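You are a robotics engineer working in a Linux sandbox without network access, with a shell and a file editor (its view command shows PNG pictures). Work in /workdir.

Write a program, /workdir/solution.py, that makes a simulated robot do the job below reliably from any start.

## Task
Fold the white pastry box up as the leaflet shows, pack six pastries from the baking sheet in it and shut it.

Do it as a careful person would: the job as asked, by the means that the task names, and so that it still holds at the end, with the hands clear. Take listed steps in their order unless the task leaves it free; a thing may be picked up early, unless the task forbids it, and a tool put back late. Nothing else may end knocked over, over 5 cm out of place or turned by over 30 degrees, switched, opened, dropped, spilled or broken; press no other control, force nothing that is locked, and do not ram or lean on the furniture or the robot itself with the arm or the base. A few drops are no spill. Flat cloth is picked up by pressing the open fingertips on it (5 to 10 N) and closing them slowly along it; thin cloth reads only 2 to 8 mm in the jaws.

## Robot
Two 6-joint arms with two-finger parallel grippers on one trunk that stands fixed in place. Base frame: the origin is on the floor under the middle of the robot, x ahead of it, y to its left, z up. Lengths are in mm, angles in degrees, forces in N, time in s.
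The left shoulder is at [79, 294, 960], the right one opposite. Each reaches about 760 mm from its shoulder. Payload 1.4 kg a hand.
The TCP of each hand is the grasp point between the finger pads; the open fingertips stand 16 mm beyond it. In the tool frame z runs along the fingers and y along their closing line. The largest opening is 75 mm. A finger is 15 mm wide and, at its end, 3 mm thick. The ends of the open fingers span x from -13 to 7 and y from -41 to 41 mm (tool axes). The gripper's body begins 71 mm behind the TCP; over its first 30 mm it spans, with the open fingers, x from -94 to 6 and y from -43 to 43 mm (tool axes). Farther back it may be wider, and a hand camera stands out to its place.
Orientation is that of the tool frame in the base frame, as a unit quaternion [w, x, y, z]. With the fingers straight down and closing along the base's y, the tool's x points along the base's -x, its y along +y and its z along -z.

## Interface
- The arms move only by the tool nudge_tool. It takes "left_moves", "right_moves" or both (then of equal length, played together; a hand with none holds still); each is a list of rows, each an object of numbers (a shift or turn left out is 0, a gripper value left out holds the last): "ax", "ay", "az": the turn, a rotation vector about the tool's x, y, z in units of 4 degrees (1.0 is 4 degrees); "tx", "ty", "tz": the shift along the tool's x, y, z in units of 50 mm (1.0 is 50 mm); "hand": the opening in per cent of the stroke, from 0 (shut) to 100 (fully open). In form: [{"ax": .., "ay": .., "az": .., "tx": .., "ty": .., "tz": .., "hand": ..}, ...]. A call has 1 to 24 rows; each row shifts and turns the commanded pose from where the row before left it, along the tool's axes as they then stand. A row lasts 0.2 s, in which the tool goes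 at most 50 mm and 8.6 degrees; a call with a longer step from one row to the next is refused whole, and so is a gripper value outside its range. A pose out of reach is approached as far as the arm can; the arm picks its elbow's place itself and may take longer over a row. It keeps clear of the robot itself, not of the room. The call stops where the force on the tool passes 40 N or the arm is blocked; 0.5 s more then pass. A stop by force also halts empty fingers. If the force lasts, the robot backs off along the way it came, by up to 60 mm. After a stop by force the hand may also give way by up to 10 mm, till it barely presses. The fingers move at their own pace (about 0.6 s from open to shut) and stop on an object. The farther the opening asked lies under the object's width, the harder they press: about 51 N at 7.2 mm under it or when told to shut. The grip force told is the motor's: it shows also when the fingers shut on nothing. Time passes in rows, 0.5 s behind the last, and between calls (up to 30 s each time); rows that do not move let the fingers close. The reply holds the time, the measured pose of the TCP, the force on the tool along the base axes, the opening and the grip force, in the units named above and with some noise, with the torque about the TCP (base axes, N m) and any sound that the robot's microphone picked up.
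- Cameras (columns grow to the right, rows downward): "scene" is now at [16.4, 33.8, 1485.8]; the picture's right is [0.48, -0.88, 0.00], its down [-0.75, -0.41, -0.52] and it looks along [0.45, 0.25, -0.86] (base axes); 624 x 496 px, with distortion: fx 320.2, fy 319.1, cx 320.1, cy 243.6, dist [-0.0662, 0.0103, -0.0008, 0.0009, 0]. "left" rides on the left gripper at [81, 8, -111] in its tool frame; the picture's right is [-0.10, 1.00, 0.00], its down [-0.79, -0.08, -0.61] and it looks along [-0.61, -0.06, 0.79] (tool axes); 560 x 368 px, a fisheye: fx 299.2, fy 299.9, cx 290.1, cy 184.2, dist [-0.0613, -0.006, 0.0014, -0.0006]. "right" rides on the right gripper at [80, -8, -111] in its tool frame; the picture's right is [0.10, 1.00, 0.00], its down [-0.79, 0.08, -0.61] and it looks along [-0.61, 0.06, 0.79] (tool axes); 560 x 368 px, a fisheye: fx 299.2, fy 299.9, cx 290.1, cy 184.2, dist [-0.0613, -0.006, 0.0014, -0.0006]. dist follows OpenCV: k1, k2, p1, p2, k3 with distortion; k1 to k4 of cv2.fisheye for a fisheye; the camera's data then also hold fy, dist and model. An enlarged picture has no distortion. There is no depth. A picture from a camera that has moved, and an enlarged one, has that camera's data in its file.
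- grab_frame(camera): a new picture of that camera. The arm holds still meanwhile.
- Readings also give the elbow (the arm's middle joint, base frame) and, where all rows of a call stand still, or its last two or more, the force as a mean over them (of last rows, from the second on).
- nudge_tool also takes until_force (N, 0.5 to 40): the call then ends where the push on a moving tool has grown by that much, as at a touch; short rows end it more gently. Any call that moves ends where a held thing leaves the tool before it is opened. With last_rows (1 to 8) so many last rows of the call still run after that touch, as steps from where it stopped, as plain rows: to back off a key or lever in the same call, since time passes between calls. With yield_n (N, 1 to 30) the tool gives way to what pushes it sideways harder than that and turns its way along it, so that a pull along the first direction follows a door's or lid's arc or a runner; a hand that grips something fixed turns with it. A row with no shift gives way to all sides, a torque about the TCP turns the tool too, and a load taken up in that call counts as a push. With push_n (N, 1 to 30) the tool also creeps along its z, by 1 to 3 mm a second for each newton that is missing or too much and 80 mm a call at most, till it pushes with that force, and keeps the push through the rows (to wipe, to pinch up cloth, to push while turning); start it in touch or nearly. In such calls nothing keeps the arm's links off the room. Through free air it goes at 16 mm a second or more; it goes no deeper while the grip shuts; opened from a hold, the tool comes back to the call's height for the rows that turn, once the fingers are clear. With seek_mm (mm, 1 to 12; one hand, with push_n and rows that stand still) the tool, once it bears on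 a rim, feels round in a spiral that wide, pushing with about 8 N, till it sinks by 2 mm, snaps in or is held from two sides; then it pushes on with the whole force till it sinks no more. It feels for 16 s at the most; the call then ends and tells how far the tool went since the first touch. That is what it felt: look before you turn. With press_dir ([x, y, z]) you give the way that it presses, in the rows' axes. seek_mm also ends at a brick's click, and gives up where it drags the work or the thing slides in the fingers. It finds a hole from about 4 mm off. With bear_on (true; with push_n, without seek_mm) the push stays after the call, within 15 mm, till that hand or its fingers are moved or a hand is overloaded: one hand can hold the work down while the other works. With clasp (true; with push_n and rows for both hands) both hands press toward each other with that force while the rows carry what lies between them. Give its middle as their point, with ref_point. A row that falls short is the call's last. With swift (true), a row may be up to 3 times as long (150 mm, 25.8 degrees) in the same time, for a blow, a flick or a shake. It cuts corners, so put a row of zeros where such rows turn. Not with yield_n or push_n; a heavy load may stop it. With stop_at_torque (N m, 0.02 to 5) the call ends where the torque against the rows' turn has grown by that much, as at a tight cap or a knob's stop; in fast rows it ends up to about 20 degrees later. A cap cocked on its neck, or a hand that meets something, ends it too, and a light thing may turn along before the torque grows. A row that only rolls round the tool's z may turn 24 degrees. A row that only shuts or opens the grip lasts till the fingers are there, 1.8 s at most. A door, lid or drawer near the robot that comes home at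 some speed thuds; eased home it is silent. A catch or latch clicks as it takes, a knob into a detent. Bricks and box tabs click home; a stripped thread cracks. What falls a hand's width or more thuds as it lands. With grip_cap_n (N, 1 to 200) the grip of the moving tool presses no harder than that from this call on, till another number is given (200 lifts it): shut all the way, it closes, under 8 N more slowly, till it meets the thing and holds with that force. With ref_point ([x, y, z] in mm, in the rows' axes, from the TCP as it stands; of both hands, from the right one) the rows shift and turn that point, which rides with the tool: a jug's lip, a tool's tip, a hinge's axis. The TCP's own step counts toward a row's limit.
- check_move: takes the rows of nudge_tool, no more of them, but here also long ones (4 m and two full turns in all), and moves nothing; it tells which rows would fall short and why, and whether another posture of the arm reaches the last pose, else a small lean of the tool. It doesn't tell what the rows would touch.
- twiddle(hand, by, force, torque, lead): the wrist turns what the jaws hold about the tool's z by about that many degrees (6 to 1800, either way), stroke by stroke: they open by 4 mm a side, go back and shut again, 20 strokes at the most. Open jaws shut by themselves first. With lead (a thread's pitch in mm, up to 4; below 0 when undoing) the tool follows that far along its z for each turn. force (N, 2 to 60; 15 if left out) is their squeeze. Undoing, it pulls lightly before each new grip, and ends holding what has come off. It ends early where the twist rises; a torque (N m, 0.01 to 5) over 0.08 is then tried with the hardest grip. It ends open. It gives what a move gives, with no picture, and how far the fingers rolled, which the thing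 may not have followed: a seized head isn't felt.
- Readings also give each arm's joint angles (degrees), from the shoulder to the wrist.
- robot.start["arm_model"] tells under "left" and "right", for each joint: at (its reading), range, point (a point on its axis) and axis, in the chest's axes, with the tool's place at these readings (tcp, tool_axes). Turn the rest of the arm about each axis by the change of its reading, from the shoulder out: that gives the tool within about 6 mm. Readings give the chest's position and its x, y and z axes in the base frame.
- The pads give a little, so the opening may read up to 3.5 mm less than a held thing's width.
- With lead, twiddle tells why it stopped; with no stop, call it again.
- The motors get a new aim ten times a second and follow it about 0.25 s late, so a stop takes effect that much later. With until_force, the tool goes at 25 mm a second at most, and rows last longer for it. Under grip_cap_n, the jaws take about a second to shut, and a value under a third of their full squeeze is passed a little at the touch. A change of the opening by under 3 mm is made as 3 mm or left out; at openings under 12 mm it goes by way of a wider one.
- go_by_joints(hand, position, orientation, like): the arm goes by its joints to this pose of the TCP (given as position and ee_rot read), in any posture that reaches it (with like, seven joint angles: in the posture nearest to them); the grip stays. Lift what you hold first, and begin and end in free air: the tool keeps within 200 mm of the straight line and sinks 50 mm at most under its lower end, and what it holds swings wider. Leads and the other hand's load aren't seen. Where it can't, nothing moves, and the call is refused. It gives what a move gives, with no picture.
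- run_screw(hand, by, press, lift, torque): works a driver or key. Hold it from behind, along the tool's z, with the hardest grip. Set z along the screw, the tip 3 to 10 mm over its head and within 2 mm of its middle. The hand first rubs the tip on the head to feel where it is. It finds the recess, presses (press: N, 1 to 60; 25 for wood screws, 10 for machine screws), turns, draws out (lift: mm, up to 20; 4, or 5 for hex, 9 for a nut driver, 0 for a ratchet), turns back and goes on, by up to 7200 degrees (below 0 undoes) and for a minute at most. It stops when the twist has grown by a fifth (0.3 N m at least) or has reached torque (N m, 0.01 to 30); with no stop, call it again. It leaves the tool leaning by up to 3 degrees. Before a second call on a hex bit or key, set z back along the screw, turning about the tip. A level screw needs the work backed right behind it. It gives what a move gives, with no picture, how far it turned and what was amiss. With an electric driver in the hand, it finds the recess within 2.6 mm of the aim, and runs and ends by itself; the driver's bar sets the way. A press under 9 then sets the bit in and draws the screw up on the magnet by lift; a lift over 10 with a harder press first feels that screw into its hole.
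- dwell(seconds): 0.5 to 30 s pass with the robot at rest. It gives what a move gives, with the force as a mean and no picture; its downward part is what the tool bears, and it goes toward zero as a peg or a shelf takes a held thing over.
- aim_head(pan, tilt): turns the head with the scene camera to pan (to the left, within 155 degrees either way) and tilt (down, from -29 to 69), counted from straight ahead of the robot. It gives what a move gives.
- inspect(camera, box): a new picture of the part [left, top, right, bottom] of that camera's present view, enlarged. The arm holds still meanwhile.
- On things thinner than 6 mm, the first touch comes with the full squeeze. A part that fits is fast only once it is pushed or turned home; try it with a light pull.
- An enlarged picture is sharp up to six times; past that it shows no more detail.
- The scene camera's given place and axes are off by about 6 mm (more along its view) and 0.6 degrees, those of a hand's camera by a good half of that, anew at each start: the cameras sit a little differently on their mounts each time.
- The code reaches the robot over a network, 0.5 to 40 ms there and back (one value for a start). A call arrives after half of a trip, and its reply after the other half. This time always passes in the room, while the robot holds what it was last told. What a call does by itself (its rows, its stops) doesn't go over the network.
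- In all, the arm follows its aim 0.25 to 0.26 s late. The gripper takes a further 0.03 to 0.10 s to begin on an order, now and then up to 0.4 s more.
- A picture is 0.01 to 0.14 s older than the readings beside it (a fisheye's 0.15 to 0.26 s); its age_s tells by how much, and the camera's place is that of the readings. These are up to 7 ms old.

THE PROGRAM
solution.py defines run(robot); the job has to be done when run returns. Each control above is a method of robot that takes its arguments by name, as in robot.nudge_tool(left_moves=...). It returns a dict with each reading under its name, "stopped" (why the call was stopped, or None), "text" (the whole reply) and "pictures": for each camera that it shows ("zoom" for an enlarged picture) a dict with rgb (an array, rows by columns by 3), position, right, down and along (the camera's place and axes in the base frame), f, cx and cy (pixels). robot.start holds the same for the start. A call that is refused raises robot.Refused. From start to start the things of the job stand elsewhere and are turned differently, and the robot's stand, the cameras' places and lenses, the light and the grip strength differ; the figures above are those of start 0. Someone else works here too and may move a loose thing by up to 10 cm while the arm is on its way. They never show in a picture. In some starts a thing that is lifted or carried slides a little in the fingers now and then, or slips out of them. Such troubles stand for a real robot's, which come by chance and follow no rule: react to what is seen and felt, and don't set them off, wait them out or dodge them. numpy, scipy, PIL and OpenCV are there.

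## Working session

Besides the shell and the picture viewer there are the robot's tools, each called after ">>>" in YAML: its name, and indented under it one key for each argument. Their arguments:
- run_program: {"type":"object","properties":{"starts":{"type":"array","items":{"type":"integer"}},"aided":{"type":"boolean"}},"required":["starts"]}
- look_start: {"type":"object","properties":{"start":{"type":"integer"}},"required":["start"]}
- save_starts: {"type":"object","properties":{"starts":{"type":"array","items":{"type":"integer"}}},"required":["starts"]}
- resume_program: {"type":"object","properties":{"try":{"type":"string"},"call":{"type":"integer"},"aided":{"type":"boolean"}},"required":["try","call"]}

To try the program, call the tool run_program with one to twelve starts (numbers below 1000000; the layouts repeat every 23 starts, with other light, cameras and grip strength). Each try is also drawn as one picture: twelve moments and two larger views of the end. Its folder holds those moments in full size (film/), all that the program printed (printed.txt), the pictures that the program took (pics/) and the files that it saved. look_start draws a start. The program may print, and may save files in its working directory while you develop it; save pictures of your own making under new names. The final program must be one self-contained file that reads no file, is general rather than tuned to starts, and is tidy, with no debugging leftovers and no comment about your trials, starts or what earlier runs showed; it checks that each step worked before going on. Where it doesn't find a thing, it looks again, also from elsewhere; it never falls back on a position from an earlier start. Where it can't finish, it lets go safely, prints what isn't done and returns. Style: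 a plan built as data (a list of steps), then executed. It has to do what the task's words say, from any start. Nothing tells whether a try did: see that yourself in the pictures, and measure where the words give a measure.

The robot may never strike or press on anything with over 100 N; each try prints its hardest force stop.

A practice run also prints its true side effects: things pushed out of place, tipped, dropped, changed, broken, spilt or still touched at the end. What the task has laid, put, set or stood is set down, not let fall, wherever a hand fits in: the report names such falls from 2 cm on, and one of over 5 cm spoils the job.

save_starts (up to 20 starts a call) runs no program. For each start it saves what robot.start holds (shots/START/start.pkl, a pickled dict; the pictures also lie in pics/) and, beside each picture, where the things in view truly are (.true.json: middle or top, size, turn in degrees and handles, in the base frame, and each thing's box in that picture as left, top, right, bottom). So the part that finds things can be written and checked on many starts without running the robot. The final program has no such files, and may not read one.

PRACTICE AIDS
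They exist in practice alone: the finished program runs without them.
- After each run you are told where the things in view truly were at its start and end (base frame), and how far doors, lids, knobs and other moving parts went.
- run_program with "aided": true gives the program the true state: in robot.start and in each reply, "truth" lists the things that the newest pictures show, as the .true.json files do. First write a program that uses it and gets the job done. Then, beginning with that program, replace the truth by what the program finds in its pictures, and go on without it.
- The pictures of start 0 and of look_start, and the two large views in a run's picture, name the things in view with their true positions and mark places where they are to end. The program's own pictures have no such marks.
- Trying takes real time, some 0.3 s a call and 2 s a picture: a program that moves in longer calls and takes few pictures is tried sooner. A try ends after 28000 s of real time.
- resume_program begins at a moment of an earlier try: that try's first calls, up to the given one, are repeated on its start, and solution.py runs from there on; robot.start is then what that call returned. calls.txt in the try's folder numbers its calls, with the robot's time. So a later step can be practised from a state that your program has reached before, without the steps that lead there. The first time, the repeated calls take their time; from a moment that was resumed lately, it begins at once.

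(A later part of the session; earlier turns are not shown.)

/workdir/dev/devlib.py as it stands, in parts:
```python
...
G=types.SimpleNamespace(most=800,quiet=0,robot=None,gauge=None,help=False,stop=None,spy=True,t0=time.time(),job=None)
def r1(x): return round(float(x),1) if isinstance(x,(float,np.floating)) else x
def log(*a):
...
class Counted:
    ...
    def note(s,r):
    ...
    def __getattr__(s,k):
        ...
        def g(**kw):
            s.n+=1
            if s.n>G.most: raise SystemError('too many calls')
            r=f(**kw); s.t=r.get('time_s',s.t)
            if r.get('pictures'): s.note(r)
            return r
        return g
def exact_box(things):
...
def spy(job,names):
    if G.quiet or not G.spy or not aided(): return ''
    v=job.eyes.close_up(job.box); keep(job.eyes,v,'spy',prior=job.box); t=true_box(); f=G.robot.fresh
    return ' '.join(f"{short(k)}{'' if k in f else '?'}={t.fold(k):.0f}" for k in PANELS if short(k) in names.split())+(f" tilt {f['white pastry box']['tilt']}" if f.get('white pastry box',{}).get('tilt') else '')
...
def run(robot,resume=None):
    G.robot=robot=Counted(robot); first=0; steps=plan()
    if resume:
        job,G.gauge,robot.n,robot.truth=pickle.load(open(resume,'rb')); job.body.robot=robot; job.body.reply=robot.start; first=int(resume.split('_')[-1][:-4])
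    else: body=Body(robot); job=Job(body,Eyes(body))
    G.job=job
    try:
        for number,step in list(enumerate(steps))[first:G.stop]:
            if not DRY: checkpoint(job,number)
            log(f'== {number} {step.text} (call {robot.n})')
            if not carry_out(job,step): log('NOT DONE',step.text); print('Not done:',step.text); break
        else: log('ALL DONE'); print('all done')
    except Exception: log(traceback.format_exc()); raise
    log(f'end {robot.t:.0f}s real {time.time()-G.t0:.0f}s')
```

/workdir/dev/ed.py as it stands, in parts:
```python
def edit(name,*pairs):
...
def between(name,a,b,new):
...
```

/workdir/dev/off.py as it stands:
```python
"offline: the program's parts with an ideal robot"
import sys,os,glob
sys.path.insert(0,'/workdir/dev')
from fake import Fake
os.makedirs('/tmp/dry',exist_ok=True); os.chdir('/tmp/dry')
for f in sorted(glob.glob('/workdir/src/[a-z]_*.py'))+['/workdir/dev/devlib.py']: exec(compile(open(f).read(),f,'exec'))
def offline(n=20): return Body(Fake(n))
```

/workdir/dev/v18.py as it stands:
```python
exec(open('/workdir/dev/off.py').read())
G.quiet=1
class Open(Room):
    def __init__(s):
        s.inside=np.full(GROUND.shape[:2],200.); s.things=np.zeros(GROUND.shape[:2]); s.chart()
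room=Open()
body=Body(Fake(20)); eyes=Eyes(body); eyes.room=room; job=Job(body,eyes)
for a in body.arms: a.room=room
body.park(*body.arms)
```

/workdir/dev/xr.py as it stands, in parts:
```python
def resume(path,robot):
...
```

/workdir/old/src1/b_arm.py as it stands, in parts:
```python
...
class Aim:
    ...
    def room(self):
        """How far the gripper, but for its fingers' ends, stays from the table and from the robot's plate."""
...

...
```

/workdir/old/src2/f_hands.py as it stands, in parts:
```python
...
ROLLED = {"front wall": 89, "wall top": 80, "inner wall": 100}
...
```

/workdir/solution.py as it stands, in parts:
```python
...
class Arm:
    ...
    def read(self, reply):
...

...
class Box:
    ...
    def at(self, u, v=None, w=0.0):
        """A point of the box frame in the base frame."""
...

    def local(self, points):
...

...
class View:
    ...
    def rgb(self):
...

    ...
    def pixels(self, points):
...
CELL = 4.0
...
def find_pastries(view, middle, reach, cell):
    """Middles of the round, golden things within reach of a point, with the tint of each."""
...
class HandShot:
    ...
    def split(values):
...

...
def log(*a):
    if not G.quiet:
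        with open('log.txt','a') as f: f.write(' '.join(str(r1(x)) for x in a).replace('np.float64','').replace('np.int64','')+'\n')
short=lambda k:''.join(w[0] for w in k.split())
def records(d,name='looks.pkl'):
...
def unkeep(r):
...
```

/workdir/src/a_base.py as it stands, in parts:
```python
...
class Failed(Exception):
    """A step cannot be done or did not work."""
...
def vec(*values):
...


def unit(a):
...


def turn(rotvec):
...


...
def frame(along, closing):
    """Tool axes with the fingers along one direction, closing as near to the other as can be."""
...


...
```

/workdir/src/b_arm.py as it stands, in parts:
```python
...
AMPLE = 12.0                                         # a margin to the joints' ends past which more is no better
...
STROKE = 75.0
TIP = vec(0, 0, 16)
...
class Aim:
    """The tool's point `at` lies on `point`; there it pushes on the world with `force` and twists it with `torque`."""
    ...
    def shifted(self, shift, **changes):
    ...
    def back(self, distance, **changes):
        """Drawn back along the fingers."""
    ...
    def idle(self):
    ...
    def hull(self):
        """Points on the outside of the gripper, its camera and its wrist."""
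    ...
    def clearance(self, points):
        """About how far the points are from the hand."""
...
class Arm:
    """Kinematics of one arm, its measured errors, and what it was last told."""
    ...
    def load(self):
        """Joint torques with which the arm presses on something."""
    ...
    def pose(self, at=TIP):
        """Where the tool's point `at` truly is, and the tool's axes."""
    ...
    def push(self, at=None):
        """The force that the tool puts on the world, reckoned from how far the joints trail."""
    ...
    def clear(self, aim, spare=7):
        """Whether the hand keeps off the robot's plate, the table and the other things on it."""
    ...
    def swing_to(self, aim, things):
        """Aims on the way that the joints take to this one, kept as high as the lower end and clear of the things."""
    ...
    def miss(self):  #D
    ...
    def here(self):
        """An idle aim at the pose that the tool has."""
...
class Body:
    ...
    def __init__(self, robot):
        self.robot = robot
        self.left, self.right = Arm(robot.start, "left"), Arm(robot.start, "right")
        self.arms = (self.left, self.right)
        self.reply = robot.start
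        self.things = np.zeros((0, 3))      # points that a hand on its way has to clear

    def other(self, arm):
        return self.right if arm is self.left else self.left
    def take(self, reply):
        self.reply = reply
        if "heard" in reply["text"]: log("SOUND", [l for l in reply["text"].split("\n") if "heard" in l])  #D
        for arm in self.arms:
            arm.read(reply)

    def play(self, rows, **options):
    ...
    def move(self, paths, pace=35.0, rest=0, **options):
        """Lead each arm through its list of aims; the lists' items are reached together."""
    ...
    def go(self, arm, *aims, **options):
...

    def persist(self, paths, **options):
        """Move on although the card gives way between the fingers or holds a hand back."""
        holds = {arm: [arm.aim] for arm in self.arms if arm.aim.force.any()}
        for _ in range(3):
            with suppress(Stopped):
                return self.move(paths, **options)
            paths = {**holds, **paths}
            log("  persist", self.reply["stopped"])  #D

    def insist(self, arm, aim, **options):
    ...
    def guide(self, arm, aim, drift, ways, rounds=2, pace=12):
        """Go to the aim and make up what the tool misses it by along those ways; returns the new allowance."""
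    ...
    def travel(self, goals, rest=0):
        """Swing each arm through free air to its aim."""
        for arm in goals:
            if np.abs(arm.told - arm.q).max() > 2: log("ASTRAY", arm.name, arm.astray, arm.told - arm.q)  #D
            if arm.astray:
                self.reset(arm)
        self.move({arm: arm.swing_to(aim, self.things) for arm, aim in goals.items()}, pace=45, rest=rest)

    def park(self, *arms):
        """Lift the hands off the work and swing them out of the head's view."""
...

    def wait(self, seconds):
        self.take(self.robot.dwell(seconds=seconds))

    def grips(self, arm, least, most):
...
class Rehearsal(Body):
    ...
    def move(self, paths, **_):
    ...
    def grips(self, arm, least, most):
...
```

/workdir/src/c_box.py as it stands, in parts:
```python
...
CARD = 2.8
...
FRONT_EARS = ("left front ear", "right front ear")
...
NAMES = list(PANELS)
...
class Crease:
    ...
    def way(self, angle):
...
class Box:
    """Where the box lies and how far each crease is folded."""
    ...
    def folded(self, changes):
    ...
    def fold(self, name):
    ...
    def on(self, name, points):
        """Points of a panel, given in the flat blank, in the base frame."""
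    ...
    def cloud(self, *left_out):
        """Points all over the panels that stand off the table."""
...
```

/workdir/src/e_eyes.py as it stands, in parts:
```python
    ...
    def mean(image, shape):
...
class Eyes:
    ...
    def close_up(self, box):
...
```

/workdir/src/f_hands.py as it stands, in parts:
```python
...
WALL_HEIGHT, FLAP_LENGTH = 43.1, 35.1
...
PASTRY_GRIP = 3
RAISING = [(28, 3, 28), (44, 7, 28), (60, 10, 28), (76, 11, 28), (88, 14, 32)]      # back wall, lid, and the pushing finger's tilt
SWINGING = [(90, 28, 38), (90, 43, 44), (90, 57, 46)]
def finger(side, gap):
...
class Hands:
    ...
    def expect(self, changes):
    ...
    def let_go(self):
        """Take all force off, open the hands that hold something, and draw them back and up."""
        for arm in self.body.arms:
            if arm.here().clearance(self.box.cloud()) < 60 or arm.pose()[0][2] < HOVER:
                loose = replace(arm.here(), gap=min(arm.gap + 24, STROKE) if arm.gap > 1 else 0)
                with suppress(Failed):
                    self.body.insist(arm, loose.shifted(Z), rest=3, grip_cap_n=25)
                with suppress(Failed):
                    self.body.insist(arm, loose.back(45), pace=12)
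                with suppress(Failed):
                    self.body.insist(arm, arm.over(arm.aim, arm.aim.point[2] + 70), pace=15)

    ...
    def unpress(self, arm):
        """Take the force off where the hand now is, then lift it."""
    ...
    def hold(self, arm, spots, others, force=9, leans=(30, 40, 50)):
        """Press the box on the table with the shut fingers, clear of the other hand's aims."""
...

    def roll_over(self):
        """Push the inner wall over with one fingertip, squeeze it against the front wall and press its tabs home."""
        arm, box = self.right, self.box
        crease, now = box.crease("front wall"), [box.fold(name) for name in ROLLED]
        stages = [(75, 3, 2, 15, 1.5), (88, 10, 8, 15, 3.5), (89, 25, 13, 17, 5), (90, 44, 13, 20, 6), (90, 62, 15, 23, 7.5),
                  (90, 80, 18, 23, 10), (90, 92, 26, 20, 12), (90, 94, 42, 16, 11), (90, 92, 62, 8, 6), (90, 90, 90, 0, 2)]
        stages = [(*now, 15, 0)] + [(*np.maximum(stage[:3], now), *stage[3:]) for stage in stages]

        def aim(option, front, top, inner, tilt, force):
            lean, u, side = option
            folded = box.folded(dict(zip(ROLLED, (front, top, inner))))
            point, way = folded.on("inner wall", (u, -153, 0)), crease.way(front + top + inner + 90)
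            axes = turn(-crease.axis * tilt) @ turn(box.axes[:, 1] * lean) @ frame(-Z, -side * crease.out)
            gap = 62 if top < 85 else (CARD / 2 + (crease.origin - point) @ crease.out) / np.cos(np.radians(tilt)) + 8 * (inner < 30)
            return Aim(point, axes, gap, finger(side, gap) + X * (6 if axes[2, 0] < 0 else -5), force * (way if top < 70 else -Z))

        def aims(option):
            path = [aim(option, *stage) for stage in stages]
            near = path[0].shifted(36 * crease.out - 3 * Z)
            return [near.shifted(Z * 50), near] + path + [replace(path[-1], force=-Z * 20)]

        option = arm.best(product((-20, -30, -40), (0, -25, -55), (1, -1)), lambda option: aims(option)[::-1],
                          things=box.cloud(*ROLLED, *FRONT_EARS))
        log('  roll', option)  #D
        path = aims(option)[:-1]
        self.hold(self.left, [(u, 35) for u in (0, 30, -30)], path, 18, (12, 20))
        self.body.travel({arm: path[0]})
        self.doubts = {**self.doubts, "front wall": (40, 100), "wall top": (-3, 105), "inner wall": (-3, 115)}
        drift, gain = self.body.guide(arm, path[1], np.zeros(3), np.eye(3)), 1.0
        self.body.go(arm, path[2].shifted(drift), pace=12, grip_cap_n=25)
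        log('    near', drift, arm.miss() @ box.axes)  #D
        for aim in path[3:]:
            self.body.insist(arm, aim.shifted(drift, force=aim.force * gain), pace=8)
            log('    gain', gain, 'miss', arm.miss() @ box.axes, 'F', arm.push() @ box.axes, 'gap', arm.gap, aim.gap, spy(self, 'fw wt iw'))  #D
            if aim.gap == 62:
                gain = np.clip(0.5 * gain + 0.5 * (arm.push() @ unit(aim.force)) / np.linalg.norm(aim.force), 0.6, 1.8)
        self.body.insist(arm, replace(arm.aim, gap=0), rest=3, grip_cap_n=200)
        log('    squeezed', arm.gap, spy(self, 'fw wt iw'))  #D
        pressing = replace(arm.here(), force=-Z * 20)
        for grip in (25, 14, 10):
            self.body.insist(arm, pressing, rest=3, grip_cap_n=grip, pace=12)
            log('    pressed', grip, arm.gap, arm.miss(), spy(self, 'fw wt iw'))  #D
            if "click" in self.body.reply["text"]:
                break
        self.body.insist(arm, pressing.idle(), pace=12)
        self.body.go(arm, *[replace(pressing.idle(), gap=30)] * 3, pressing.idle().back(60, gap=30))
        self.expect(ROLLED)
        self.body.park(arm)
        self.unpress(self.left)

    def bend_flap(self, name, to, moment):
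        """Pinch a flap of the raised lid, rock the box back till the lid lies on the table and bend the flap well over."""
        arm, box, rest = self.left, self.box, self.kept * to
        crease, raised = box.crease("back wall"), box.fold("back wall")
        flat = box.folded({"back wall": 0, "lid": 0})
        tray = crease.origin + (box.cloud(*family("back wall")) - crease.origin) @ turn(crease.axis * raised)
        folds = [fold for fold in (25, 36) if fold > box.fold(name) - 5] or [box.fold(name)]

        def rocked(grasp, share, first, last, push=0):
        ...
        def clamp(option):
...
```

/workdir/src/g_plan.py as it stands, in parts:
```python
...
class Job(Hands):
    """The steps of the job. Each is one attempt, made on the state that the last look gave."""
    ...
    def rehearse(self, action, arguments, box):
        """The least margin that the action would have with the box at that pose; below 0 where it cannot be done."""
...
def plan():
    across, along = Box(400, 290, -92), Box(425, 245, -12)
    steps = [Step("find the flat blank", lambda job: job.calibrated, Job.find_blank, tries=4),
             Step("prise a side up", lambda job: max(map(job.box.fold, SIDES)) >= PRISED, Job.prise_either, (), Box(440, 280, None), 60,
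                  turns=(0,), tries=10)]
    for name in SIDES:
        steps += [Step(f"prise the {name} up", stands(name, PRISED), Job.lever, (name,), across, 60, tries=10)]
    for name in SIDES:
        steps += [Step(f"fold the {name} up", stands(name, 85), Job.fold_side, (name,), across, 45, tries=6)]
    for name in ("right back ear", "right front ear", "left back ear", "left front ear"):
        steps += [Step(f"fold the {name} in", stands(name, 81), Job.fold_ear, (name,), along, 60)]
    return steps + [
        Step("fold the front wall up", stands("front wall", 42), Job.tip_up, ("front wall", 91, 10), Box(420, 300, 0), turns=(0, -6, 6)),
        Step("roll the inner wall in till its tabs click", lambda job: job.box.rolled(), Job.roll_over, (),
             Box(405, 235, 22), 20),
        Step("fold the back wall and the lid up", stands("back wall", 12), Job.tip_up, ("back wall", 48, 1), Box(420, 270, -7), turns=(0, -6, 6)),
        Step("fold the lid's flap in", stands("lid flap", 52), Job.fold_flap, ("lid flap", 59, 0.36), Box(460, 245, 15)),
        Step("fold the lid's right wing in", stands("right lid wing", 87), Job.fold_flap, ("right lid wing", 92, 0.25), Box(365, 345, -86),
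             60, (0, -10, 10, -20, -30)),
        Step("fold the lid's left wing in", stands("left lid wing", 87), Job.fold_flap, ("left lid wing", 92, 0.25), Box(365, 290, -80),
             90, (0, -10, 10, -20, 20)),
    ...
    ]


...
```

```bash
cd /workdir; W=170 dev/lg 063_20 17 18 | tail -60
```

```text
 pastry left 32 0 65 4.5 [ 435.1 -177.8 753.5] [-58. 36. 12.3]
 hand sees [ 5.4 -2.2] ('true', array([-2.5, -2.1, -0.5]))
 at [ 440.5 -180. 753.5] [-2.6 -0.1 3. ] [ 2.5 0. -3.2]
 grip 36.1 3.6
ASTRAY left False [-0.3 1.1 -2.9 1.3 -0.1 -0.1]
 set 36.1 [-3. 0.7 -1. ] [-0.4 -0.2 0.8]
[673 1181s] q346/384 [423.3 242.6 25.6] | err [ 0.4 -0.6 -0.2] 
 pose [355. 170. 15.] margin 8.7 of 3
 take ('left side', 43.1, 1, 0, 0=14.0), 89)
 pinch 2.3 [-4.2 4.1 -2.4] [-0.4 -0.8 2.6]
[686 1201s] q273/312 [354.5 170.3 15.3] ls=89 | err [ 0.5 -0.2 -0.2] 
 pose [354.5 170.3 15.3] here margin 11.6 of 1
 pastry right 32 0 40 8.0 [ 504. -209.7 753.5] [ 58. -24. 12.3]
 hand sees [-7.3 -6.1] ('true', array([-1. , -3.5, -0.5]))
 at [ 496.7 -215.9 753.5] [ 1.6 -0.4 0.8] [-1.3 0.1 -0.8]
 grip 37.0 3.0
 set 37.0 [-0.4 -1.1 0. ] [ 0.1 -0.3 0.3]
[705 1230s] q275/312 [354.5 170.3 15.3] | err [ 0.6 -0.2 -0.2] 
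 pose [354.5 170.3 15.3] here margin 15.0 of 1
 pastry right 24 0 -40 8.0 [ 398.7 -246.1 753.5] [ -0. -24. 12.3]
 hand sees [-6.4 -5.2] ('true', array([-0.3, -3.1, -0.5]))
 at [ 392.3 -251.3 753.5] [-2.9 -1.3 -1. ] [2.2 1.1 0.6]
 grip 37.6 2.4
 set 37.6 [0. 0.6 4.1] [ 0. 0.1 -0.8]
[725 1260s] q274/312 [354.5 170.2 15.3] | err [ 0.6 -0.3 -0.2] 
 pose [354.5 170.2 15.3] here margin 13.4 of 1
 pastry right 15 0 40 8.0 [ 471.7 -281.5 753.5] [-58. -24. 12.3]
 hand sees [-7. -5.8] ('true', array([-3. , -2.1, -0.5]))
 at [ 464.7 -287.3 753.5] [-2.7 -2. -2.2] [2. 1.7 2. ]
 grip 37.4 2.3
 glance (9, 211) None true [-29.8 50.6 -19.9 38.3 -0.8]
FAILED pack six pastries the box has been moved
[745 1292s] q283/320 [325.5 220.3 -4.6] | err [ 0.8 -0.7 -0.2] 
 pose [325.5 220.3 -4.6] here margin 10.7 of 1
 pastry right 32 0 20 7.7 [ 467.4 -283.4 753.5] [-58. 36. 12.3]
 hand sees [-8.6 -5.7] ('true', array([-2.7, -2.1, -0.5]))
 at [ 458.8 -289.1 753.5] [-0.5 -0. -1.2] [0.6 0.1 1.2]
 grip 36.7 3.3
 set 36.9 [-2.3 9. 18.4] [ 0.6 0.8 -3.1]
[765 1323s] q281/315 [325.4 220.4 -4.5] | err [ 0.8 -0.7 -0.1] 
FAILED pack six pastries no further pastry is to be seen
[771 1329s] q281/315 [325.4 220.4 -4.5] | err [ 0.8 -0.6 -0.1] 
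FAILED pack six pastries no further pastry is to be seen
[777 1335s] q284/317 [325.4 220.4 -4.5] | err [ 0.7 -0.6 -0.1] 
FAILED pack six pastries no further pastry is to be seen
[783 1341s] q282/317 [325.4 220.4 -4.5] | err [ 0.7 -0.6 -0.1] 
FAILED pack six pastries no further pastry is to be seen
[789 1347s] q282/315 [325.3 220.4 -4.5] | err [ 0.7 -0.6 -0.1] 
FAILED pack six pastries no further pastry is to be seen
[795 1353s] q284/315 [325.3 220.5 -4.5] | err [ 0.7 -0.6 -0.1] 
FAILED pack six pastries no further pastry is to be seen
[801 1359s] q284/317 [325.3 220.5 -4.5] | err [ 0.7 -0.6 -0.1] 
FAILED pack six pastries no further pastry is to be seen
[807 1365s] q284/315 [325.3 220.4 -4.5] | err [ 0.7 -0.6 -0.1] 
FAILED pack six pastries no further pastry is to be seen
[813 1370s] q284/317 [325.3 220.5 -4.5] | err [ 0.6 -0.6 -0.1] 
FAILED pack six pastries no further pastry is to be seen
[819 1376s] q283/315 [325.2 220.4 -4.5] | err [ 0.6 -0.6 -0.1] bw+3
NOT DONE pack six pastries
end 1376s real 2216s
```

```bash
cd /workdir; cat dev/v19.py; cat > dev/v29.py <<'EOF'
import sys; sys.argv=sys.argv
exec(open('/workdir/solution.py').read().split('# ---- launch')[0])
d='/workdir/runs/%s_start%s'%tuple(sys.argv[1].split('_')); a,b=map(int,sys.argv[2:4])
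tiles=[]
for r in records(d):
    if a<=r['n']<=b and r['kind'] in('wide','find'):
        eyes,view=unkeep(r); box=r['truth'] or r['prior']
        found=find_pastries(view,(450,50),520,CELL/2) if r['kind']=='wide' else find_pastries(view,box.at(0,0),110,1.0)
        print(r['n'],r['kind'],'tint',round(eyes.room.tint,2),[(tuple(box.local(p)[:2].round()),round(float(t),2)) for p,t in found if np.abs(box.local(p)).max()<120], len(found))
        if r['pastries'] and r['kind']=='wide': print('   true',[tuple(box.local(p).round()) for p in r['pastries'] if np.abs(box.local(p)).max()<120])
        img=view.rgb.copy()
        for p,t in found: cv2.circle(img,tuple(view.pixels(p).round().astype(int)),3,(255,0,0),-1)
        tiles.append(cv2.resize(img,(624,496)))
tiles=tiles[-4:]
while len(tiles)<4: tiles.append(tiles[-1]*0)
cv2.imwrite('/tmp/m.png',np.vstack([np.hstack(tiles[:2]),np.hstack(tiles[2:])])[...,::-1])
EOF
python3 dev/v29.py 063_20 720 765 2>&1 | sed 's/np.float64//g'
```

```text
exec(open('/workdir/dev/off.py').read())
tiles=[]
for d in sys.argv[1:]:
    R=[r for r in records('/workdir/runs/'+d) if r['kind']=='wide']
    for r in (R[0],R[-1]):
        eyes,view=unkeep(r); eyes.wide=view
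        P=eyes.pastries(); T=r['pastries']
        print(d,r['n'],len(P),len(T),[ (min(T,key=lambda t:np.linalg.norm(t-p))-p).round()[:2].tolist() for p in P] if T else P)
    im=view.rgb.copy()
    for p in P: cv2.circle(im,tuple(view.pixels(p).round().astype(int)),7,(0,255,0),1)
    im[view.hidden>0]=im[view.hidden>0]//2+np.array([60,0,60],np.uint8)
    tiles.append(im)
cv2.imwrite('/tmp/m.png',np.vstack([np.hstack(tiles[i:i+2]) for i in range(0,len(tiles),2)])[...,::-1])
725 wide tint -0.47 [(((58.0), (36.0)), -0.95), (((-59.0), (36.0)), -0.9), (((-0.0), (35.0)), -0.9), (((-0.0), (-24.0)), -0.89), (((58.0), (-18.0)), -0.89)] 8
   true [((59.0), (35.0), (12.0)), ((-2.0), (34.0), (12.0)), ((-60.0), (35.0), (12.0)), ((59.0), (-19.0), (12.0)), ((-0.0), (-26.0), (12.0))]
725 find tint -0.47 [(((57.0), (35.0)), -1.03), (((-1.0), (-25.0)), -0.98), (((57.0), (-19.0)), -0.99), (((-1.0), (34.0)), -0.97), (((-60.0), (36.0)), -0.97), (((-110.0), (-66.0)), -0.43)] 6
745 wide tint -0.47 [(((-59.0), (35.0)), -0.92), (((59.0), (-19.0)), -0.93), (((58.0), (35.0)), -0.94), (((0.0), (-25.0)), -0.9), (((-0.0), (33.0)), -0.83)] 6
   true [((59.0), (34.0), (12.0)), ((-3.0), (33.0), (12.0)), ((-61.0), (34.0), (12.0)), ((59.0), (-20.0), (12.0)), ((1.0), (-27.0), (12.0))]
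745 find tint -0.47 [(((57.0), (33.0)), -1.03), (((-1.0), (-26.0)), -1.01), (((58.0), (-20.0)), -1.0), (((-59.0), (34.0)), -0.95), (((-1.0), (32.0)), -0.97), (((-89.0), (-98.0)), -0.32), (((-35.0), (-97.0)), -0.39)] 7
765 wide tint -0.47 [(((58.0), (36.0)), -0.96), (((58.0), (-19.0)), -0.93), (((0.0), (-25.0)), -0.9), (((-55.0), (44.0)), -0.92), (((-0.0), (34.0)), -0.83)] 5
   true [((59.0), (34.0), (12.0)), ((-3.0), (33.0), (12.0)), ((-62.0), (35.0), (12.0)), ((59.0), (-20.0), (12.0)), ((1.0), (-27.0), (12.0)), ((-58.0), (41.0), (31.0))]
765 find tint -0.47 [(((57.0), (34.0)), -1.03), (((-0.0), (-26.0)), -1.0), (((58.0), (-20.0)), -1.0), (((-1.0), (32.0)), -0.97), (((-55.0), (43.0)), -0.99), (((-89.0), (-98.0)), -0.32), (((-34.0), (-97.0)), -0.39)] 7
```

```bash
cd /workdir; grep -h -B3 -A2 SOUND runs/*/log.txt | cut -c1-200 | head -60; grep -l click runs/*/*.txt | head -20; tail -5 runs/063_start20/calls.txt
```

```text
8.4 [-7.2 -3.  -8. ]
25 20 8.7 [-3.2  4.   1.6] [  0.5  -0.  -20.3] 26.1
[248 478s]  pushed: [418.8 250.1  14.9] tilt 0 iw=109 wt=71 fw=90 rfe?=87 rs?=88 lfe=90 ls=90 lbe=89 rbe=89
SOUND ['heard: click, click']
14 20 9.1 [-2.7  4.4  1.3] [  0.6   0.1 -20.2] 13.2
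[250 479s]  pushed: [418.8 250.1  14.9] tilt 0 iw=100 wt=80 fw=90 rfe?=87 rs?=88 lfe=90 ls=90 lbe=89 rbe=89
--
    squeezed 8.6 fw=90 wt=72 iw=108
    pressed 25 8.9 [-3.1  2.8  0.7] fw=90 wt=73 iw=108
    pressed 14 9.2 [-1.9  3.6  1.1] fw=90 wt=80 iw=100
SOUND ['heard: click, click']
    pressed 10 9.2 [-2.3  3.6 -2.7] fw=90 wt=81 iw=100
[395 709s] q358/457 [420.7 250.8  15. ] fw=92 wt=90 iw=100 | err [ 0.4 -0.7  0.3] 
runs/042_start20/log.txt
runs/061_start0/log.txt
runs/061_start20/log.txt
runs/061_start9/log.txt
runs/063_start11/log.txt
runs/063_start11/printed.txt
runs/063_start12/log.txt
runs/063_start12/printed.txt
runs/063_start20/log.txt
815 1373.7 s nudge_tool
816 1375.2 s nudge_tool
817 1376.4 s nudge_tool
818 1376.4 s grab_frame
819 1376.5 s inspect
```

```bash
cd /workdir; cat dev/off.py dev/ed.py; cat dev/fake.py | head -80; cat dev/v25.py
```

```text
"offline: the program's parts with an ideal robot"
import sys,os,glob
sys.path.insert(0,'/workdir/dev')
from fake import Fake
os.makedirs('/tmp/dry',exist_ok=True); os.chdir('/tmp/dry')
for f in sorted(glob.glob('/workdir/src/[a-z]_*.py'))+['/workdir/dev/devlib.py']: exec(compile(open(f).read(),f,'exec'))
def offline(n=20): return Body(Fake(n))
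def edit(name,*pairs):
    p='/workdir/'+name; s=open(p).read()
    for a,b in zip(pairs[::2],pairs[1::2]):
        assert s.count(a)==1,(s.count(a),a)
        s=s.replace(a,b)
    open(p,'w').write(s)
def between(name,a,b,new):
    p='/workdir/'+name; s=open(p).read(); i=s.index(a); j=s.index(b,i+1) if b else len(s)
    open(p,'w').write(s[:i]+new+s[j:])
import pickle,numpy as np,json,sys,os,time,glob,functools
from scipy.spatial.transform import Rotation as Ro
from scipy.spatial import cKDTree
@functools.lru_cache(200)
def _hp(gap):
    P=[]
    for z in np.arange(16,-72,-7.):
        x0=np.interp(-z,[-16,12,58,71],[-5,-28,-85,-90]); t=np.interp(-z,[-16,12,55],[2.5,6,25])
        P+=[(x,sd*(gap/2+y),z) for x in np.linspace(x0,6,7) for y in(0,t) for sd in(1,-1)]
    P+=[(x,y,z) for x in np.linspace(-94,6,8) for y in np.linspace(-45,45,7) for z in(-71,-90,-110,-135)]
    P+=[(-44+45*np.cos(a),45*np.sin(a),z) for a in np.arange(0,6.28,.4) for z in np.arange(-140,-300,-15.)]
    P+=[(88+x,y,-120+z) for x in(-18,0,18) for y in(-25,0,25) for z in(-18,0,18)]+[(x,0,-160+x/2.2) for x in range(0,80,10)]
    return np.array(P,float)
def hand_points(gap): return _hp(round(gap))
class Fake:
    "ideal kinematic robot, to try the rows offline"
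    class Refused(Exception): pass
    room=None
    def __init__(s,n):
        s.start=pickle.load(open(f'/workdir/shots/{n}/start.pkl','rb')); s.calls=0; s.rows=0
        s.things=[t for f in sorted(glob.glob(f'/workdir/shots/{n}/pics/000_*.true.json')) for t in json.load(open(f))['things']]
        s.r=dict(s.start,stopped=None,text=''); s.P={}
        for h in('left','right'):
            w,x,y,z=s.r[h+'_ee_rot']; s.P[h]=[np.array(s.r[h+'_position'],float),Ro.from_quat([x,y,z,w]).as_matrix()]
    def nudge_tool(s,**kw):
        s.calls+=1; n=0; track={}
        for h in('left','right'):
            p,R=s.P[h]; rows=kw.get(h+'_moves',[]); track[h]=[(p,R)]; n=max(n,len(rows)); assert len(rows)<=24
            for r in rows:
                t=np.array([r.get(k,0) for k in('tx','ty','tz')])*50.; a=np.array([r.get(k,0) for k in('ax','ay','az')])*4.
                assert np.linalg.norm(t)<=50 and np.linalg.norm(a)<=8.6,(t,a)
                p=p+R@t; R=R@Ro.from_rotvec(np.radians(a)).as_matrix()
                if 'hand' in r: s.r[h+'_finger_gap']=max(2.5,r['hand']*.75)
                track[h].append((p,R))
            s.P[h]=[p,R]; x,y,z,w=Ro.from_matrix(R).as_quat(); s.r[h+'_position']=p; s.r[h+'_ee_rot']=[w,x,y,z]
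        worst=[1e9]*3
        for i in range(1,n+1):
            pts={}
            for h in track:
                p,R=track[h][min(i,len(track[h])-1)]; pts[h]=hand_points(s.r[h+'_finger_gap'])@R.T+p; P=pts[h]; B=P[hand_points(0)[:,2]<-30]
                sp=s.room.spare(B) if s.room else 99
                if sp<worst[1] and s.room: where=(h,i,n,p.round(),B[np.argmin([s.room.spare(b[None]) for b in B])].round() if sp<4 else '')
                worst[1]=min(worst[1],sp); worst[2]=min(worst[2],np.maximum(P[:,0]-150,P[:,2]-895).min())
            if np.linalg.norm(pts['left'].mean(0)-pts['right'].mean(0))<450: worst[0]=min(worst[0],cKDTree(pts['left']).query(pts['right'],distance_upper_bound=30)[0].min())
        if worst[0]<22 or worst[1]<4 or worst[2]<12:
            with open('log.txt','a') as f: f.write(f'  !! call {s.calls}: hands {worst[0]:.0f} table {worst[1]:.0f} plate {worst[2]:.0f} {where if worst[1]<4 else 0}\n')
        s.rows+=n; s.r['time_s']+=.5+.2*n
        return dict(s.r,pictures={})
    def dwell(s,seconds): s.r['time_s']+=seconds; return dict(s.r,pictures={})
    def aim_head(s,**k): return dict(s.r,pictures={})
if __name__=='__main__':
    src=open('/workdir/solution.py').read()
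    for S in map(int,sys.argv[1:]):
        os.makedirs(f'/tmp/dry{S}',exist_ok=True); os.chdir(f'/tmp/dry{S}'); open('log.txt','w')
        exec(src[:src.index('# ---- launch')] if '# ---- launch' in src else src)
        def _read(self,reply):
            w,x,y,z=reply[self.name+'_ee_rot']; self.note(np.array(reply[self.name+'_position'],float),Rotation.from_quat([x,y,z,w]).as_matrix(),self.told if hasattr(self,'told') else np.array(reply[self.name+'_joint angles'],float)[JOINTS]); self.gap=float(reply[self.name+'_finger_gap'])
        Arm.read=_read
        _rf=Arm.row_for
        Arm.row_for=lambda self,q,torque,gap,_rf=_rf:_rf(self,q,torque*0,gap)
        Body.grips=lambda *a:True
        f=Fake(S); B=[t for t in f.things if t['name']=='white pastry box'][0]; blank=Box(*B['centre'][:2],B['yaw'])
        P=[np.array(c) for c in {tuple(t['centre']) for t in f.things if t['name']=='pastry'}]
        d=f'/workdir/runs/059_start{S}'; body0=Body(f)
        if os.path.exists(d):
            r=next(records(d,'data.pkl')); v=View.of(r['lens'])
            for a,(q,g) in zip(body0.arms,r['arms']): a.true_angles=lambda q=q:q
        else: v=View.of(f.start['pictures']['scene'])
        v.hidden=paint(v,[p for a in body0.arms for p in arm_parts(a)],3); room=Room(v)
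        seen=room.search(v,blank,np.arange(-3,4,1.5),40)[0]; v=v.moved(vec(blank.x-seen.x,blank.y-seen.y,0,0,0,0)); room=Room(v); room.update(v,blank); f.room=room
        L=sorted(glob.glob(f'/workdir/runs/*_start{S}/looks.pkl'))
        if L: room=f.room=unkeep(next(r for r in records(os.path.dirname(L[-1])) if r['kind']=='find'))[0].room
        for p in P: room.things[np.linalg.norm(GROUND[...,:2]-p[:2],axis=-1)<50]=LOW
        room.chart()
        im=sample(v.rgb,v.pixels(GROUND)).copy()
        for m,c in((room.inside>0,(0,255,0)),(room.inside>25,(0,155,0)),(room.things==LOW,(255,255,0)),(room.things==SOFT,(255,0,255)),(room.things==TALL,(0,0,255)),(silhouette(v,Box(400,290,-92)),(0,255,255))): im[m&(distance_to(~m)<5)]=c
        cv2.imwrite('room.png',im[::-1,::-1,::-1])
        def survey(s):
            s.room=room
            for a in s.body.arms: a.room=room
"roll-over: chosen option and the wrist's deflection by station"
exec(open('/workdir/dev/v18.py').read())
F={'left side':88,'right side':88,**{n:88 for n in NAMES if 'ear' in n},'front wall':51}
got={}
old=Arm.best
def best(s,options,aims_of,*a,**k):
    o=old(s,options,aims_of,*a,**k)
    if s.name=='right':
        A=aims_of(o); d=[np.abs(s.angles_for(replace(x,force=-Z*f))[1]/STIFFNESS).max() if s.angles_for(replace(x,force=-Z*f)) else 99 for x,f in((A[4],12),(A[-1],20))]; got['o']=(o,np.round(d).astype(int).tolist())
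    return o
Arm.best=best
for x,y,yaw in product((390,420),(190,220,250,280),(0,15,30,45)):
    got.clear(); job.box=b=Box(x,y,yaw,F); print(x,y,yaw,r1(job.rehearse(Job.roll_over,(),b)),got.get('o'),flush=True)
```

```bash
cd /workdir; cp -r src old/src3; cat dev/v18.py; python3 - <<'EOF'
exec(open('/workdir/dev/ed.py').read())
edit('src/b_arm.py',
'''        self.things = np.zeros((0, 3))      # points that a hand on its way has to clear
''','''        self.things = np.zeros((0, 3))      # points that a hand on its way has to clear
        self.clicks = 0
''',
'''        self.reply = reply
        if "heard"''','''        self.reply = reply
        self.clicks += sum(line.count("click") for line in reply["text"].splitlines() if line.startswith("heard"))
        if "heard"''',
'''    def persist(self, paths, **options):''','''    def grip(self, arm, gap, cap, rows=2):
        """Work the fingers alone, with no more than that force."""
        arm.aim = replace(arm.aim, gap=gap)
        self.play({arm: [{"hand": 100 * gap / STROKE}] * rows}, grip_cap_n=cap)

    def persist(self, paths, **options):''',
'''    def wait(self, seconds):
        pass
''','''    def play(self, rows, **_):
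        pass

    def wait(self, seconds):
        pass
''')
between('src/f_hands.py','    def roll_over(self):','    def bend_flap(','''    def roll_over(self):
        """Push the inner wall over with one fingertip, slide down it, squeeze it against the front wall and press its tabs home."""
        arm, box = self.right, self.box
        crease, now = box.crease("front wall"), [box.fold(name) for name in ROLLED]

        def fingertip(option, point, tilt, gap, force):
            lean, _, side = option
            axes = turn(-crease.axis * tilt) @ turn(box.axes[:, 1] * lean) @ frame(-Z, -side * crease.out)
            return Aim(point, axes, gap, finger(side, gap) + X * (6 if axes[2, 0] < 0 else -5), force)

        def pushing(option, stage, tilt, force):
            front, top, inner = folds = np.maximum(stage, now)
            point = box.folded(dict(zip(ROLLED, folds))).on("inner wall", (option[1], -153, 0))
            gap = 62 if top < 85 else (CARD / 2 + (crease.origin - point) @ crease.out) / np.cos(np.radians(tilt)) + 8 * (inner < 30)
            return fingertip(option, point, tilt, gap, force * (crease.way(np.mean([stage, folds]) * 3 + 90) if top < 70 else -Z))

        def astride(option, gap, force):
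            return fingertip(option, box.at(option[1], gap - 77.5, CARD), 0, gap, -Z * force)

        def aims(option):
            path = [pushing(option, *stage) for stage in [(now, 15, 0)] + ROLLING]
            near = path[0].shifted(36 * crease.out - 3 * Z)
            return [near.shifted(Z * 50), near] + path + [astride(option, 27, 14), astride(option, 9, 6)]

        option = arm.best(product((-20, -30, -40), (-25, -55, 0), (1, -1)), lambda option: aims(option)[::-1],
                          things=box.cloud(*ROLLED, *FRONT_EARS))
        log('  roll', option)  #D
        over, near, touch, *path, _, clamp = aims(option)
        pressing = self.on_wall_top(clamp)
        self.hold(self.left, [(u, 35) for u in (0, 30, -30)], aims(option), 18, (12, 20))
        self.body.travel({arm: over})
        self.doubts = {**self.doubts, "front wall": (40, 100), "wall top": (-3, 105), "inner wall": (-3, 115)}
        drift, gain = self.body.guide(arm, near, np.zeros(3), np.eye(3)), 1.0
        self.body.go(arm, touch.shifted(drift), pace=12, grip_cap_n=25)
        log('    near', drift, arm.miss() @ box.axes)  #D
        for aim in path:
            self.body.insist(arm, aim.shifted(drift, force=aim.force * gain), pace=8)
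            log('    gain', gain, 'miss', arm.miss() @ box.axes, 'F', arm.push() @ box.axes, 'gap', arm.gap, aim.gap, spy(self, 'fw wt iw'))  #D
            if aim.gap == 62:
                gain = np.clip(0.5 * gain + 0.5 * (arm.push() @ unit(aim.force)) / np.linalg.norm(aim.force), 0.8, 1.8)
        for gap, force in ((27, 7), (24, 10), (21, 10)):
            self.body.guide(arm, astride(option, gap, force), drift, np.array([Z]), pace=8)
            log('    down', box.local(arm.pose(arm.aim.at)[0]), 'F', arm.push() @ box.axes, 'gap', arm.gap, spy(self, 'fw wt iw'))  #D
            self.body.grip(arm, 0, 200)
            self.body.insist(arm, clamp.shifted(drift, gap=0), pace=8, rest=2)
            log('    squeezed', arm.gap, box.local(arm.pose(arm.aim.at)[0]), spy(self, 'fw wt iw'))  #D
            if self.body.grips(arm, 6, 12):
                break
        else:
            raise Failed("the inner wall does not go over")
        self.press_tabs(pressing)
        loose = replace(arm.aim.idle(), gap=30)
        self.body.grip(arm, 30, 25)
        self.body.go(arm, loose, loose.back(60), pace=20)
        self.expect(ROLLED)

    def on_wall_top(self, clamp):
        """The left fingertips across the top of the rolled wall, beside the hand that clamps it."""
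        def aims(option):
            lean, u, side = option
            axes = turn(self.box.axes[:, 1] * lean) @ frame(-Z, side * self.box.axes[:, 0])
            aim = Aim(self.box.at(u, -72.5, WALL_HEIGHT + 4), axes, 0, TIP + Y * 2.5 * np.sign(-axes[2, 1]), -Z * 20)
            return [aim.idle().shifted(Z * 30), aim]

        option = self.left.best(product((10, 20, 30, 40), (60, 85, 35), (1, -1)), aims, [clamp])
        log('  top', option)  #D
        return aims(option)

    def press_tabs(self, aims):
        """Press on the clamped wall ever harder, and clamp it ever more lightly, till the tabs click."""
        left, (over, pressing), clicks = self.left, aims, self.body.clicks
        self.unpress(left)
        self.body.travel({left: over})
        drift = self.body.guide(left, pressing.idle().shifted(Z * 9), np.zeros(3), np.eye(3))
        for force, grip in ((10, 20), (15, 14), (20, 14), (20, 10), (23, 8)):
            self.body.insist(left, pressing.shifted(drift, force=-Z * force), pace=8)
            self.body.grip(self.right, 0, grip, 4)
            log('    pressed', force, grip, self.right.gap, self.box.local(left.pose(pressing.at)[0]), spy(self, 'fw wt iw'))  #D
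            if self.body.clicks > clicks + 1:
                break
        self.unpress(left)
        self.body.park(left)

''')
edit('src/f_hands.py','''RAISING = [''','''ROLLING = [((75, 3, 2), 15, 1.5), ((88, 10, 8), 15, 3.5), ((89, 25, 13), 17, 5), ((90, 44, 13), 20, 6),    # the front's three folds,
           ((90, 62, 15), 23, 7.5), ((90, 80, 18), 23, 10), ((90, 92, 26), 20, 12), ((90, 94, 42), 16, 11)]  # the finger's tilt and force
RAISING = [''',
'''            if arm.here().clearance(self.box.cloud()) < 60''','''            if arm.here().clearance(self.body.things) < 60''')
EOF
cat > dev/v25.py <<'EOF'
"roll-over: chosen options by station"
exec(open('/workdir/dev/v18.py').read())
F={'left side':88,'right side':88,**{n:88 for n in NAMES if 'ear' in n},'front wall':51}
got=[]
old=Arm.best
def best(s,options,aims_of,*a,**k):
    t=s.tightest; s.tightest=AMPLE
    o=old(s,options,aims_of,*a,**k); got.append((o,r1(s.tightest))); s.tightest=min(t,s.tightest)
    return o
Arm.best=best
for x,y,yaw in product((390,420),(205,235,265),(10,22,34)):
    got.clear(); job.box=b=Box(x,y,yaw,F); print(x,y,yaw,r1(job.rehearse(Job.roll_over,(),b)),got,flush=True)
EOF
OMP_NUM_THREADS=1 python3 dev/v25.py
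```

```text
exec(open('/workdir/dev/off.py').read())
G.quiet=1
class Open(Room):
    def __init__(s):
        s.inside=np.full(GROUND.shape[:2],200.); s.things=np.zeros(GROUND.shape[:2]); s.chart()
room=Open()
body=Body(Fake(20)); eyes=Eyes(body); eyes.room=room; job=Job(body,eyes)
for a in body.arms: a.room=room
body.park(*body.arms)
390 205 10 4.4 [((-20, -55, 1), 12.0), ((10, 85, -1), 4.4), ((20, -70, -90, (30, 35)), 10.4)]
390 205 22 3.8 [((-20, -55, 1), 12.0), ((10, 60, 1), 3.8), ((20, -70, -90, (30, 35)), 11.3)]
390 205 34 3.8 [((-20, -55, 1), 12.0), ((10, 60, 1), 3.8), ((20, -70, -90, (30, 35)), 11.6)]
390 235 10 7.4 [((-30, -25, 1), 12.0), ((10, 85, -1), 7.4), ((20, -70, -90, (0, 35)), 8.4)]
390 235 22 6.0 [((-30, -25, 1), 12.0), ((10, 85, 1), 6.0), ((20, -70, -90, (30, 35)), 10.6)]
390 235 34 6.3 [((-30, -25, 1), 12.0), ((10, 85, 1), 6.3), ((20, -70, -90, (30, 35)), 11.6)]
390 265 10 8.2 [((-40, -25, 1), 8.2), ((10, 85, -1), 11.8), ((20, -70, -90, (0, 35)), 9.2)]
390 265 22 9.5 [((-30, -55, 1), 12.0), ((10, 60, 1), 9.5), ((20, -70, -90, (30, 35)), 12.0)]
390 265 34 9.5 [((-30, -55, 1), 12.0), ((10, 60, 1), 9.5), ((20, -70, -90, (30, 35)), 12.0)]
420 205 10 5.2 [((-20, -55, 1), 12.0), ((10, 85, -1), 5.2), ((20, -70, -90, (30, 35)), 10.4)]
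420 205 22 -1.0 [((-20, -55, 1), 12.0)]
420 205 34 -1.0 [((-20, -55, 1), 12.0)]
420 235 10 8.6 [((-30, -55, 1), 12.0), ((10, 85, -1), 8.6), ((20, -70, -90, (0, 35)), 10.3)]
420 235 22 -1.0 [((-30, -55, 1), 12.0)]
420 235 34 -1.0 [((-30, -55, 1), 12.0)]
420 265 10 8.2 [((-40, -55, 1), 8.2), ((10, 60, -1), 11.3), ((20, -70, -90, (0, 35)), 12.0)]
420 265 22 4.9 [((-30, -55, 1), 8.6), ((10, 60, 1), 4.9), ((20, -70, -90, (30, 35)), 12.0)]
420 265 34 -1.0 [((-40, -25, 1), 11.2), ((10, 60, 1), 2.8), ((20, -70, -90, (30, 35)), 12.0)]
```

```bash
cd /workdir; python3 - <<'EOF'
exec(open('/workdir/dev/ed.py').read())
edit('src/f_hands.py',
'''            lean, u, side = option
            axes = turn(self.box.axes[:, 1] * lean) @ frame(-Z, side * self.box.axes[:, 0])
            aim = Aim(self.box.at(u, -72.5, WALL_HEIGHT + 4), axes,''','''            pitch, lean, u, side = option
            axes = turn(self.box.axes @ vec(-pitch, lean, 0)) @ frame(-Z, side * self.box.axes[:, 0])
            aim = Aim(self.box.at(u, -71.5, WALL_HEIGHT + 4), axes,''',
'''product((10, 20, 30, 40), (60, 85, 35), (1, -1))''','''product((0, 10, 20), (0, 10, 20), (60, 85, 35), (1, -1))''')
EOF
OMP_NUM_THREADS=1 python3 dev/v25.py
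```

```text
390 205 10 10.4 [((-20, -55, 1), 12.0), ((10, 10, 85, 1), 12.0), ((20, -70, -90, (30, 35)), 10.4)]
390 205 22 11.3 [((-20, -55, 1), 12.0), ((10, 10, 85, 1), 12.0), ((20, -70, -90, (30, 35)), 11.3)]
390 205 34 11.6 [((-20, -55, 1), 12.0), ((10, 10, 85, 1), 12.0), ((20, -70, -90, (30, 35)), 11.6)]
390 235 10 7.5 [((-30, -25, 1), 12.0), ((0, 10, 85, -1), 7.5), ((20, -70, -90, (0, 35)), 8.4)]
390 235 22 9.1 [((-30, -25, 1), 12.0), ((20, 20, 85, 1), 9.1), ((20, -70, -90, (30, 35)), 10.6)]
390 235 34 11.6 [((-30, -25, 1), 12.0), ((20, 20, 85, 1), 12.0), ((20, -70, -90, (30, 35)), 11.6)]
390 265 10 8.2 [((-40, -25, 1), 8.2), ((10, 10, 85, 1), 12.0), ((20, -70, -90, (0, 35)), 9.2)]
390 265 22 12.0 [((-30, -55, 1), 12.0), ((0, 0, 85, 1), 12.0), ((20, -70, -90, (30, 35)), 12.0)]
390 265 34 12.0 [((-30, -55, 1), 12.0), ((0, 0, 85, 1), 12.0), ((20, -70, -90, (30, 35)), 12.0)]
420 205 10 10.4 [((-20, -55, 1), 12.0), ((20, 10, 85, 1), 11.7), ((20, -70, -90, (30, 35)), 10.4)]
420 205 22 11.2 [((-20, -55, 1), 12.0), ((20, 10, 85, 1), 11.7), ((20, -70, -90, (30, 35)), 11.2)]
420 205 34 10.7 [((-20, -55, 1), 12.0), ((20, 10, 85, 1), 11.7), ((20, -70, -90, (30, 35)), 10.7)]
420 235 10 10.3 [((-30, -55, 1), 12.0), ((0, 0, 85, 1), 12.0), ((20, -70, -90, (0, 35)), 10.3)]
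420 235 22 12.0 [((-30, -55, 1), 12.0), ((10, 0, 85, 1), 12.0), ((20, -70, -90, (30, 35)), 12.0)]
420 235 34 12.0 [((-30, -55, 1), 12.0), ((10, 0, 85, 1), 12.0), ((20, -70, -90, (30, 35)), 12.0)]
420 265 10 8.2 [((-40, -55, 1), 8.2), ((0, 0, 60, 1), 12.0), ((20, -70, -90, (0, 35)), 12.0)]
420 265 22 8.6 [((-30, -55, 1), 8.6), ((0, 0, 85, 1), 12.0), ((20, -70, -90, (30, 35)), 12.0)]
420 265 34 11.2 [((-40, -25, 1), 11.2), ((20, 0, 85, 1), 12.0), ((20, -70, -90, (30, 35)), 12.0)]
```

```bash
cd /workdir; python3 - <<'EOF'
exec(open('/workdir/dev/ed.py').read())
edit('src/b_arm.py',
'''        self.move({arm: arm.swing_to(aim, self.things) for arm, aim in goals.items()}, pace=45, rest=rest)''',
'''        things = np.vstack([self.things] + [arm.aim.hull() for arm in self.arms if arm not in goals])
        self.move({arm: arm.swing_to(aim, things) for arm, aim in goals.items()}, pace=45, rest=rest)''')
edit('src/g_plan.py','Box(405, 235, 22), 20)','Box(410, 230, 22), 20)')
EOF
cat dev/v28.py; W=150 dev/lg 063_1 0 0 | head -40; python3 - <<'EOF'
import json,glob
for s in range(23):
    T=[t for f in sorted(glob.glob(f'/workdir/shots/{s}/pics/000_*.true.json')) for t in json.load(open(f))['things']]
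    print(s,len({tuple(t['centre']) for t in T if t['name']=='pastry'}),end='; ')
EOF
```

```text
"hand shots of a calibration with their fits"
exec(open('/workdir/dev/off.py').read())
R=[r for r in records('/workdir/runs/'+sys.argv[1].replace('_','_start')) if r['kind']=='hand'][int(sys.argv[2]):int(sys.argv[3])]; box=Box(*eval(sys.argv[4])); T=[]
for r in R:
    eyes,view=unkeep(r); fit=fit_view(eyes.room,view,box,[10,10,10,3,3,3]); v=fit.view
    e=Edges(v,box,eyes.room); off,found=e.steps(card_map(v),v.hidden,2); ok=found&(abs(off)<1.3); im=view.rgb.copy(); print(fit.matched,fit.expected,end='; ')
    for p,o in zip(e.pixels,ok): cv2.circle(im,tuple(p.round().astype(int)),1,(0,255,0) if o else (255,0,0),-1)
    T.append(im)
cv2.imwrite('/tmp/m.png',np.vstack([np.hstack(T[i:i+2]) for i in range(0,len(T),2)])[...,::-1])
== 0 find the flat blank (call 0)
 left 192 200 [-5.7 16.8 -4.9]
 left 158 164 [5.1 9. 3.8]
 left 190 203 [9.2 3.6 6.9]
 left 169 187 [11.2 -3.9 -1.6]
 left 204 234 [ 3.2 10. -13.5]
 left 139 169 [-8.4 19.2 3.1]
 left 113 136 [-16. 13.3 -9.3]
 left 102 112 [-16.1 6.8 -5.5]
 right 96 164 [-12.5 5. -0.7]
 right 136 177 [-11.4 3.7 -0.4]
 right 150 281 [-8.5 4.6 0.1]
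 right 104 193 [-9.7 2.3 0.2]
 right 55 158 [-8. 2.7 -6. ]
 right 111 191 [-9.3 3.5 -1.1]
 right 193 279 [-10.7 4. -2.7]
 right 106 259 [-13.5 3.5 -1.9]
FAILED find the flat blank the right hand did not see the blank where it lay
Traceback (most recent call last):
 File "solution.py", line 2121, in carry_out
 job.attempt(step)
 ~~~~~~~~~~~^^^^^^
 File "solution.py", line 2065, in attempt
 step.action(self, *step.arguments)
 ~~~~~~~~~~~^^^^^^^^^^^^^^^^^^^^^^^
 File "solution.py", line 1972, in find_blank
 self.box = self.seen = self.eyes.calibrate(self.eyes.survey())
 ~~~~~~~~~~~~~~~~~~~^^^^^^^^^^^^^^^^^^^^
 File "solution.py", line 2210, in <lambda>
 old=getattr(cls,name); setattr(cls,"raw_"+name,old); setattr(cls,name,lambda s,*a,**k:f(old,s,*a,**k))
 ~^^^^^^^^^^^^^^
 File "solution.py", line 2221, in _
 b=old(s,box)
 File "solution.py", line 1261, in calibrate
 raise Failed(f"the {arm.name} hand did not see the blank where it lay")
<run_path>.Failed: the right hand did not see the blank where it lay

During handling of the above exception, another exception occurred:

Traceback (most recent call last):
0 6; 1 6; 2 6; 3 6; 4 6; 5 6; 6 6; 7 6; 8 6; 9 6; 10 6; 11 6; 12 6; 13 6; 14 6; 15 6; 16 6; 17 6; 18 6; 19 6; 20 6; 21 6; 22 6; 
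```

```bash
cd /workdir; python3 - <<'EOF'
exec(open('/workdir/dev/ed.py').read())
edit('dev/devlib.py',"first=int(resume.split('_')[-1][:-4])","first=int(resume.split('_')[-1][:-4]); job.body.__dict__.setdefault('clicks',0); [job.__dict__.setdefault(k,v) for k,v in vars(Job(job.body,job.eyes)).items()]",
"""    v=job.eyes.close_up(job.box); keep""","""    job.body.wait(0.5); v=job.eyes.close_up(job.box); keep""",
"""            if r.get('pictures'): s.note(r)
""","""            if r.get('pictures'): s.note(r)
            if k in('inspect','grab_frame') and 'heard' in r.get('text',''): log('SOUND in picture call'); G.job.body.clicks+=r['text'].count('click')
""")
edit('dev/devlib.py',"job.body.wait(0.5); ","")
EOF
cat > dev/mkr <<'EOF'
#!/bin/bash
# mkr RUN_START step 'settings' -> development build that resumes from a checkpoint
cd /workdir; d=runs/${1%_*}_start${1#*_}
dev/mk "G.help=False; G.most=1500; $3
_run=run
def run(robot): _run(robot,'/workdir/$d/ck_$2.pkl')"; grep "^== $2 " $d/log.txt
EOF
chmod +x dev/mkr; dev/mkr 063_12 11 'G.stop=12'; python3 dev/v28.py 063_1 10 14 489,294,-13
```

```text
built
== 11 roll the inner wall in till its tabs click (call 305)
157 282; 104 193; 66 180; 110 191; 
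```

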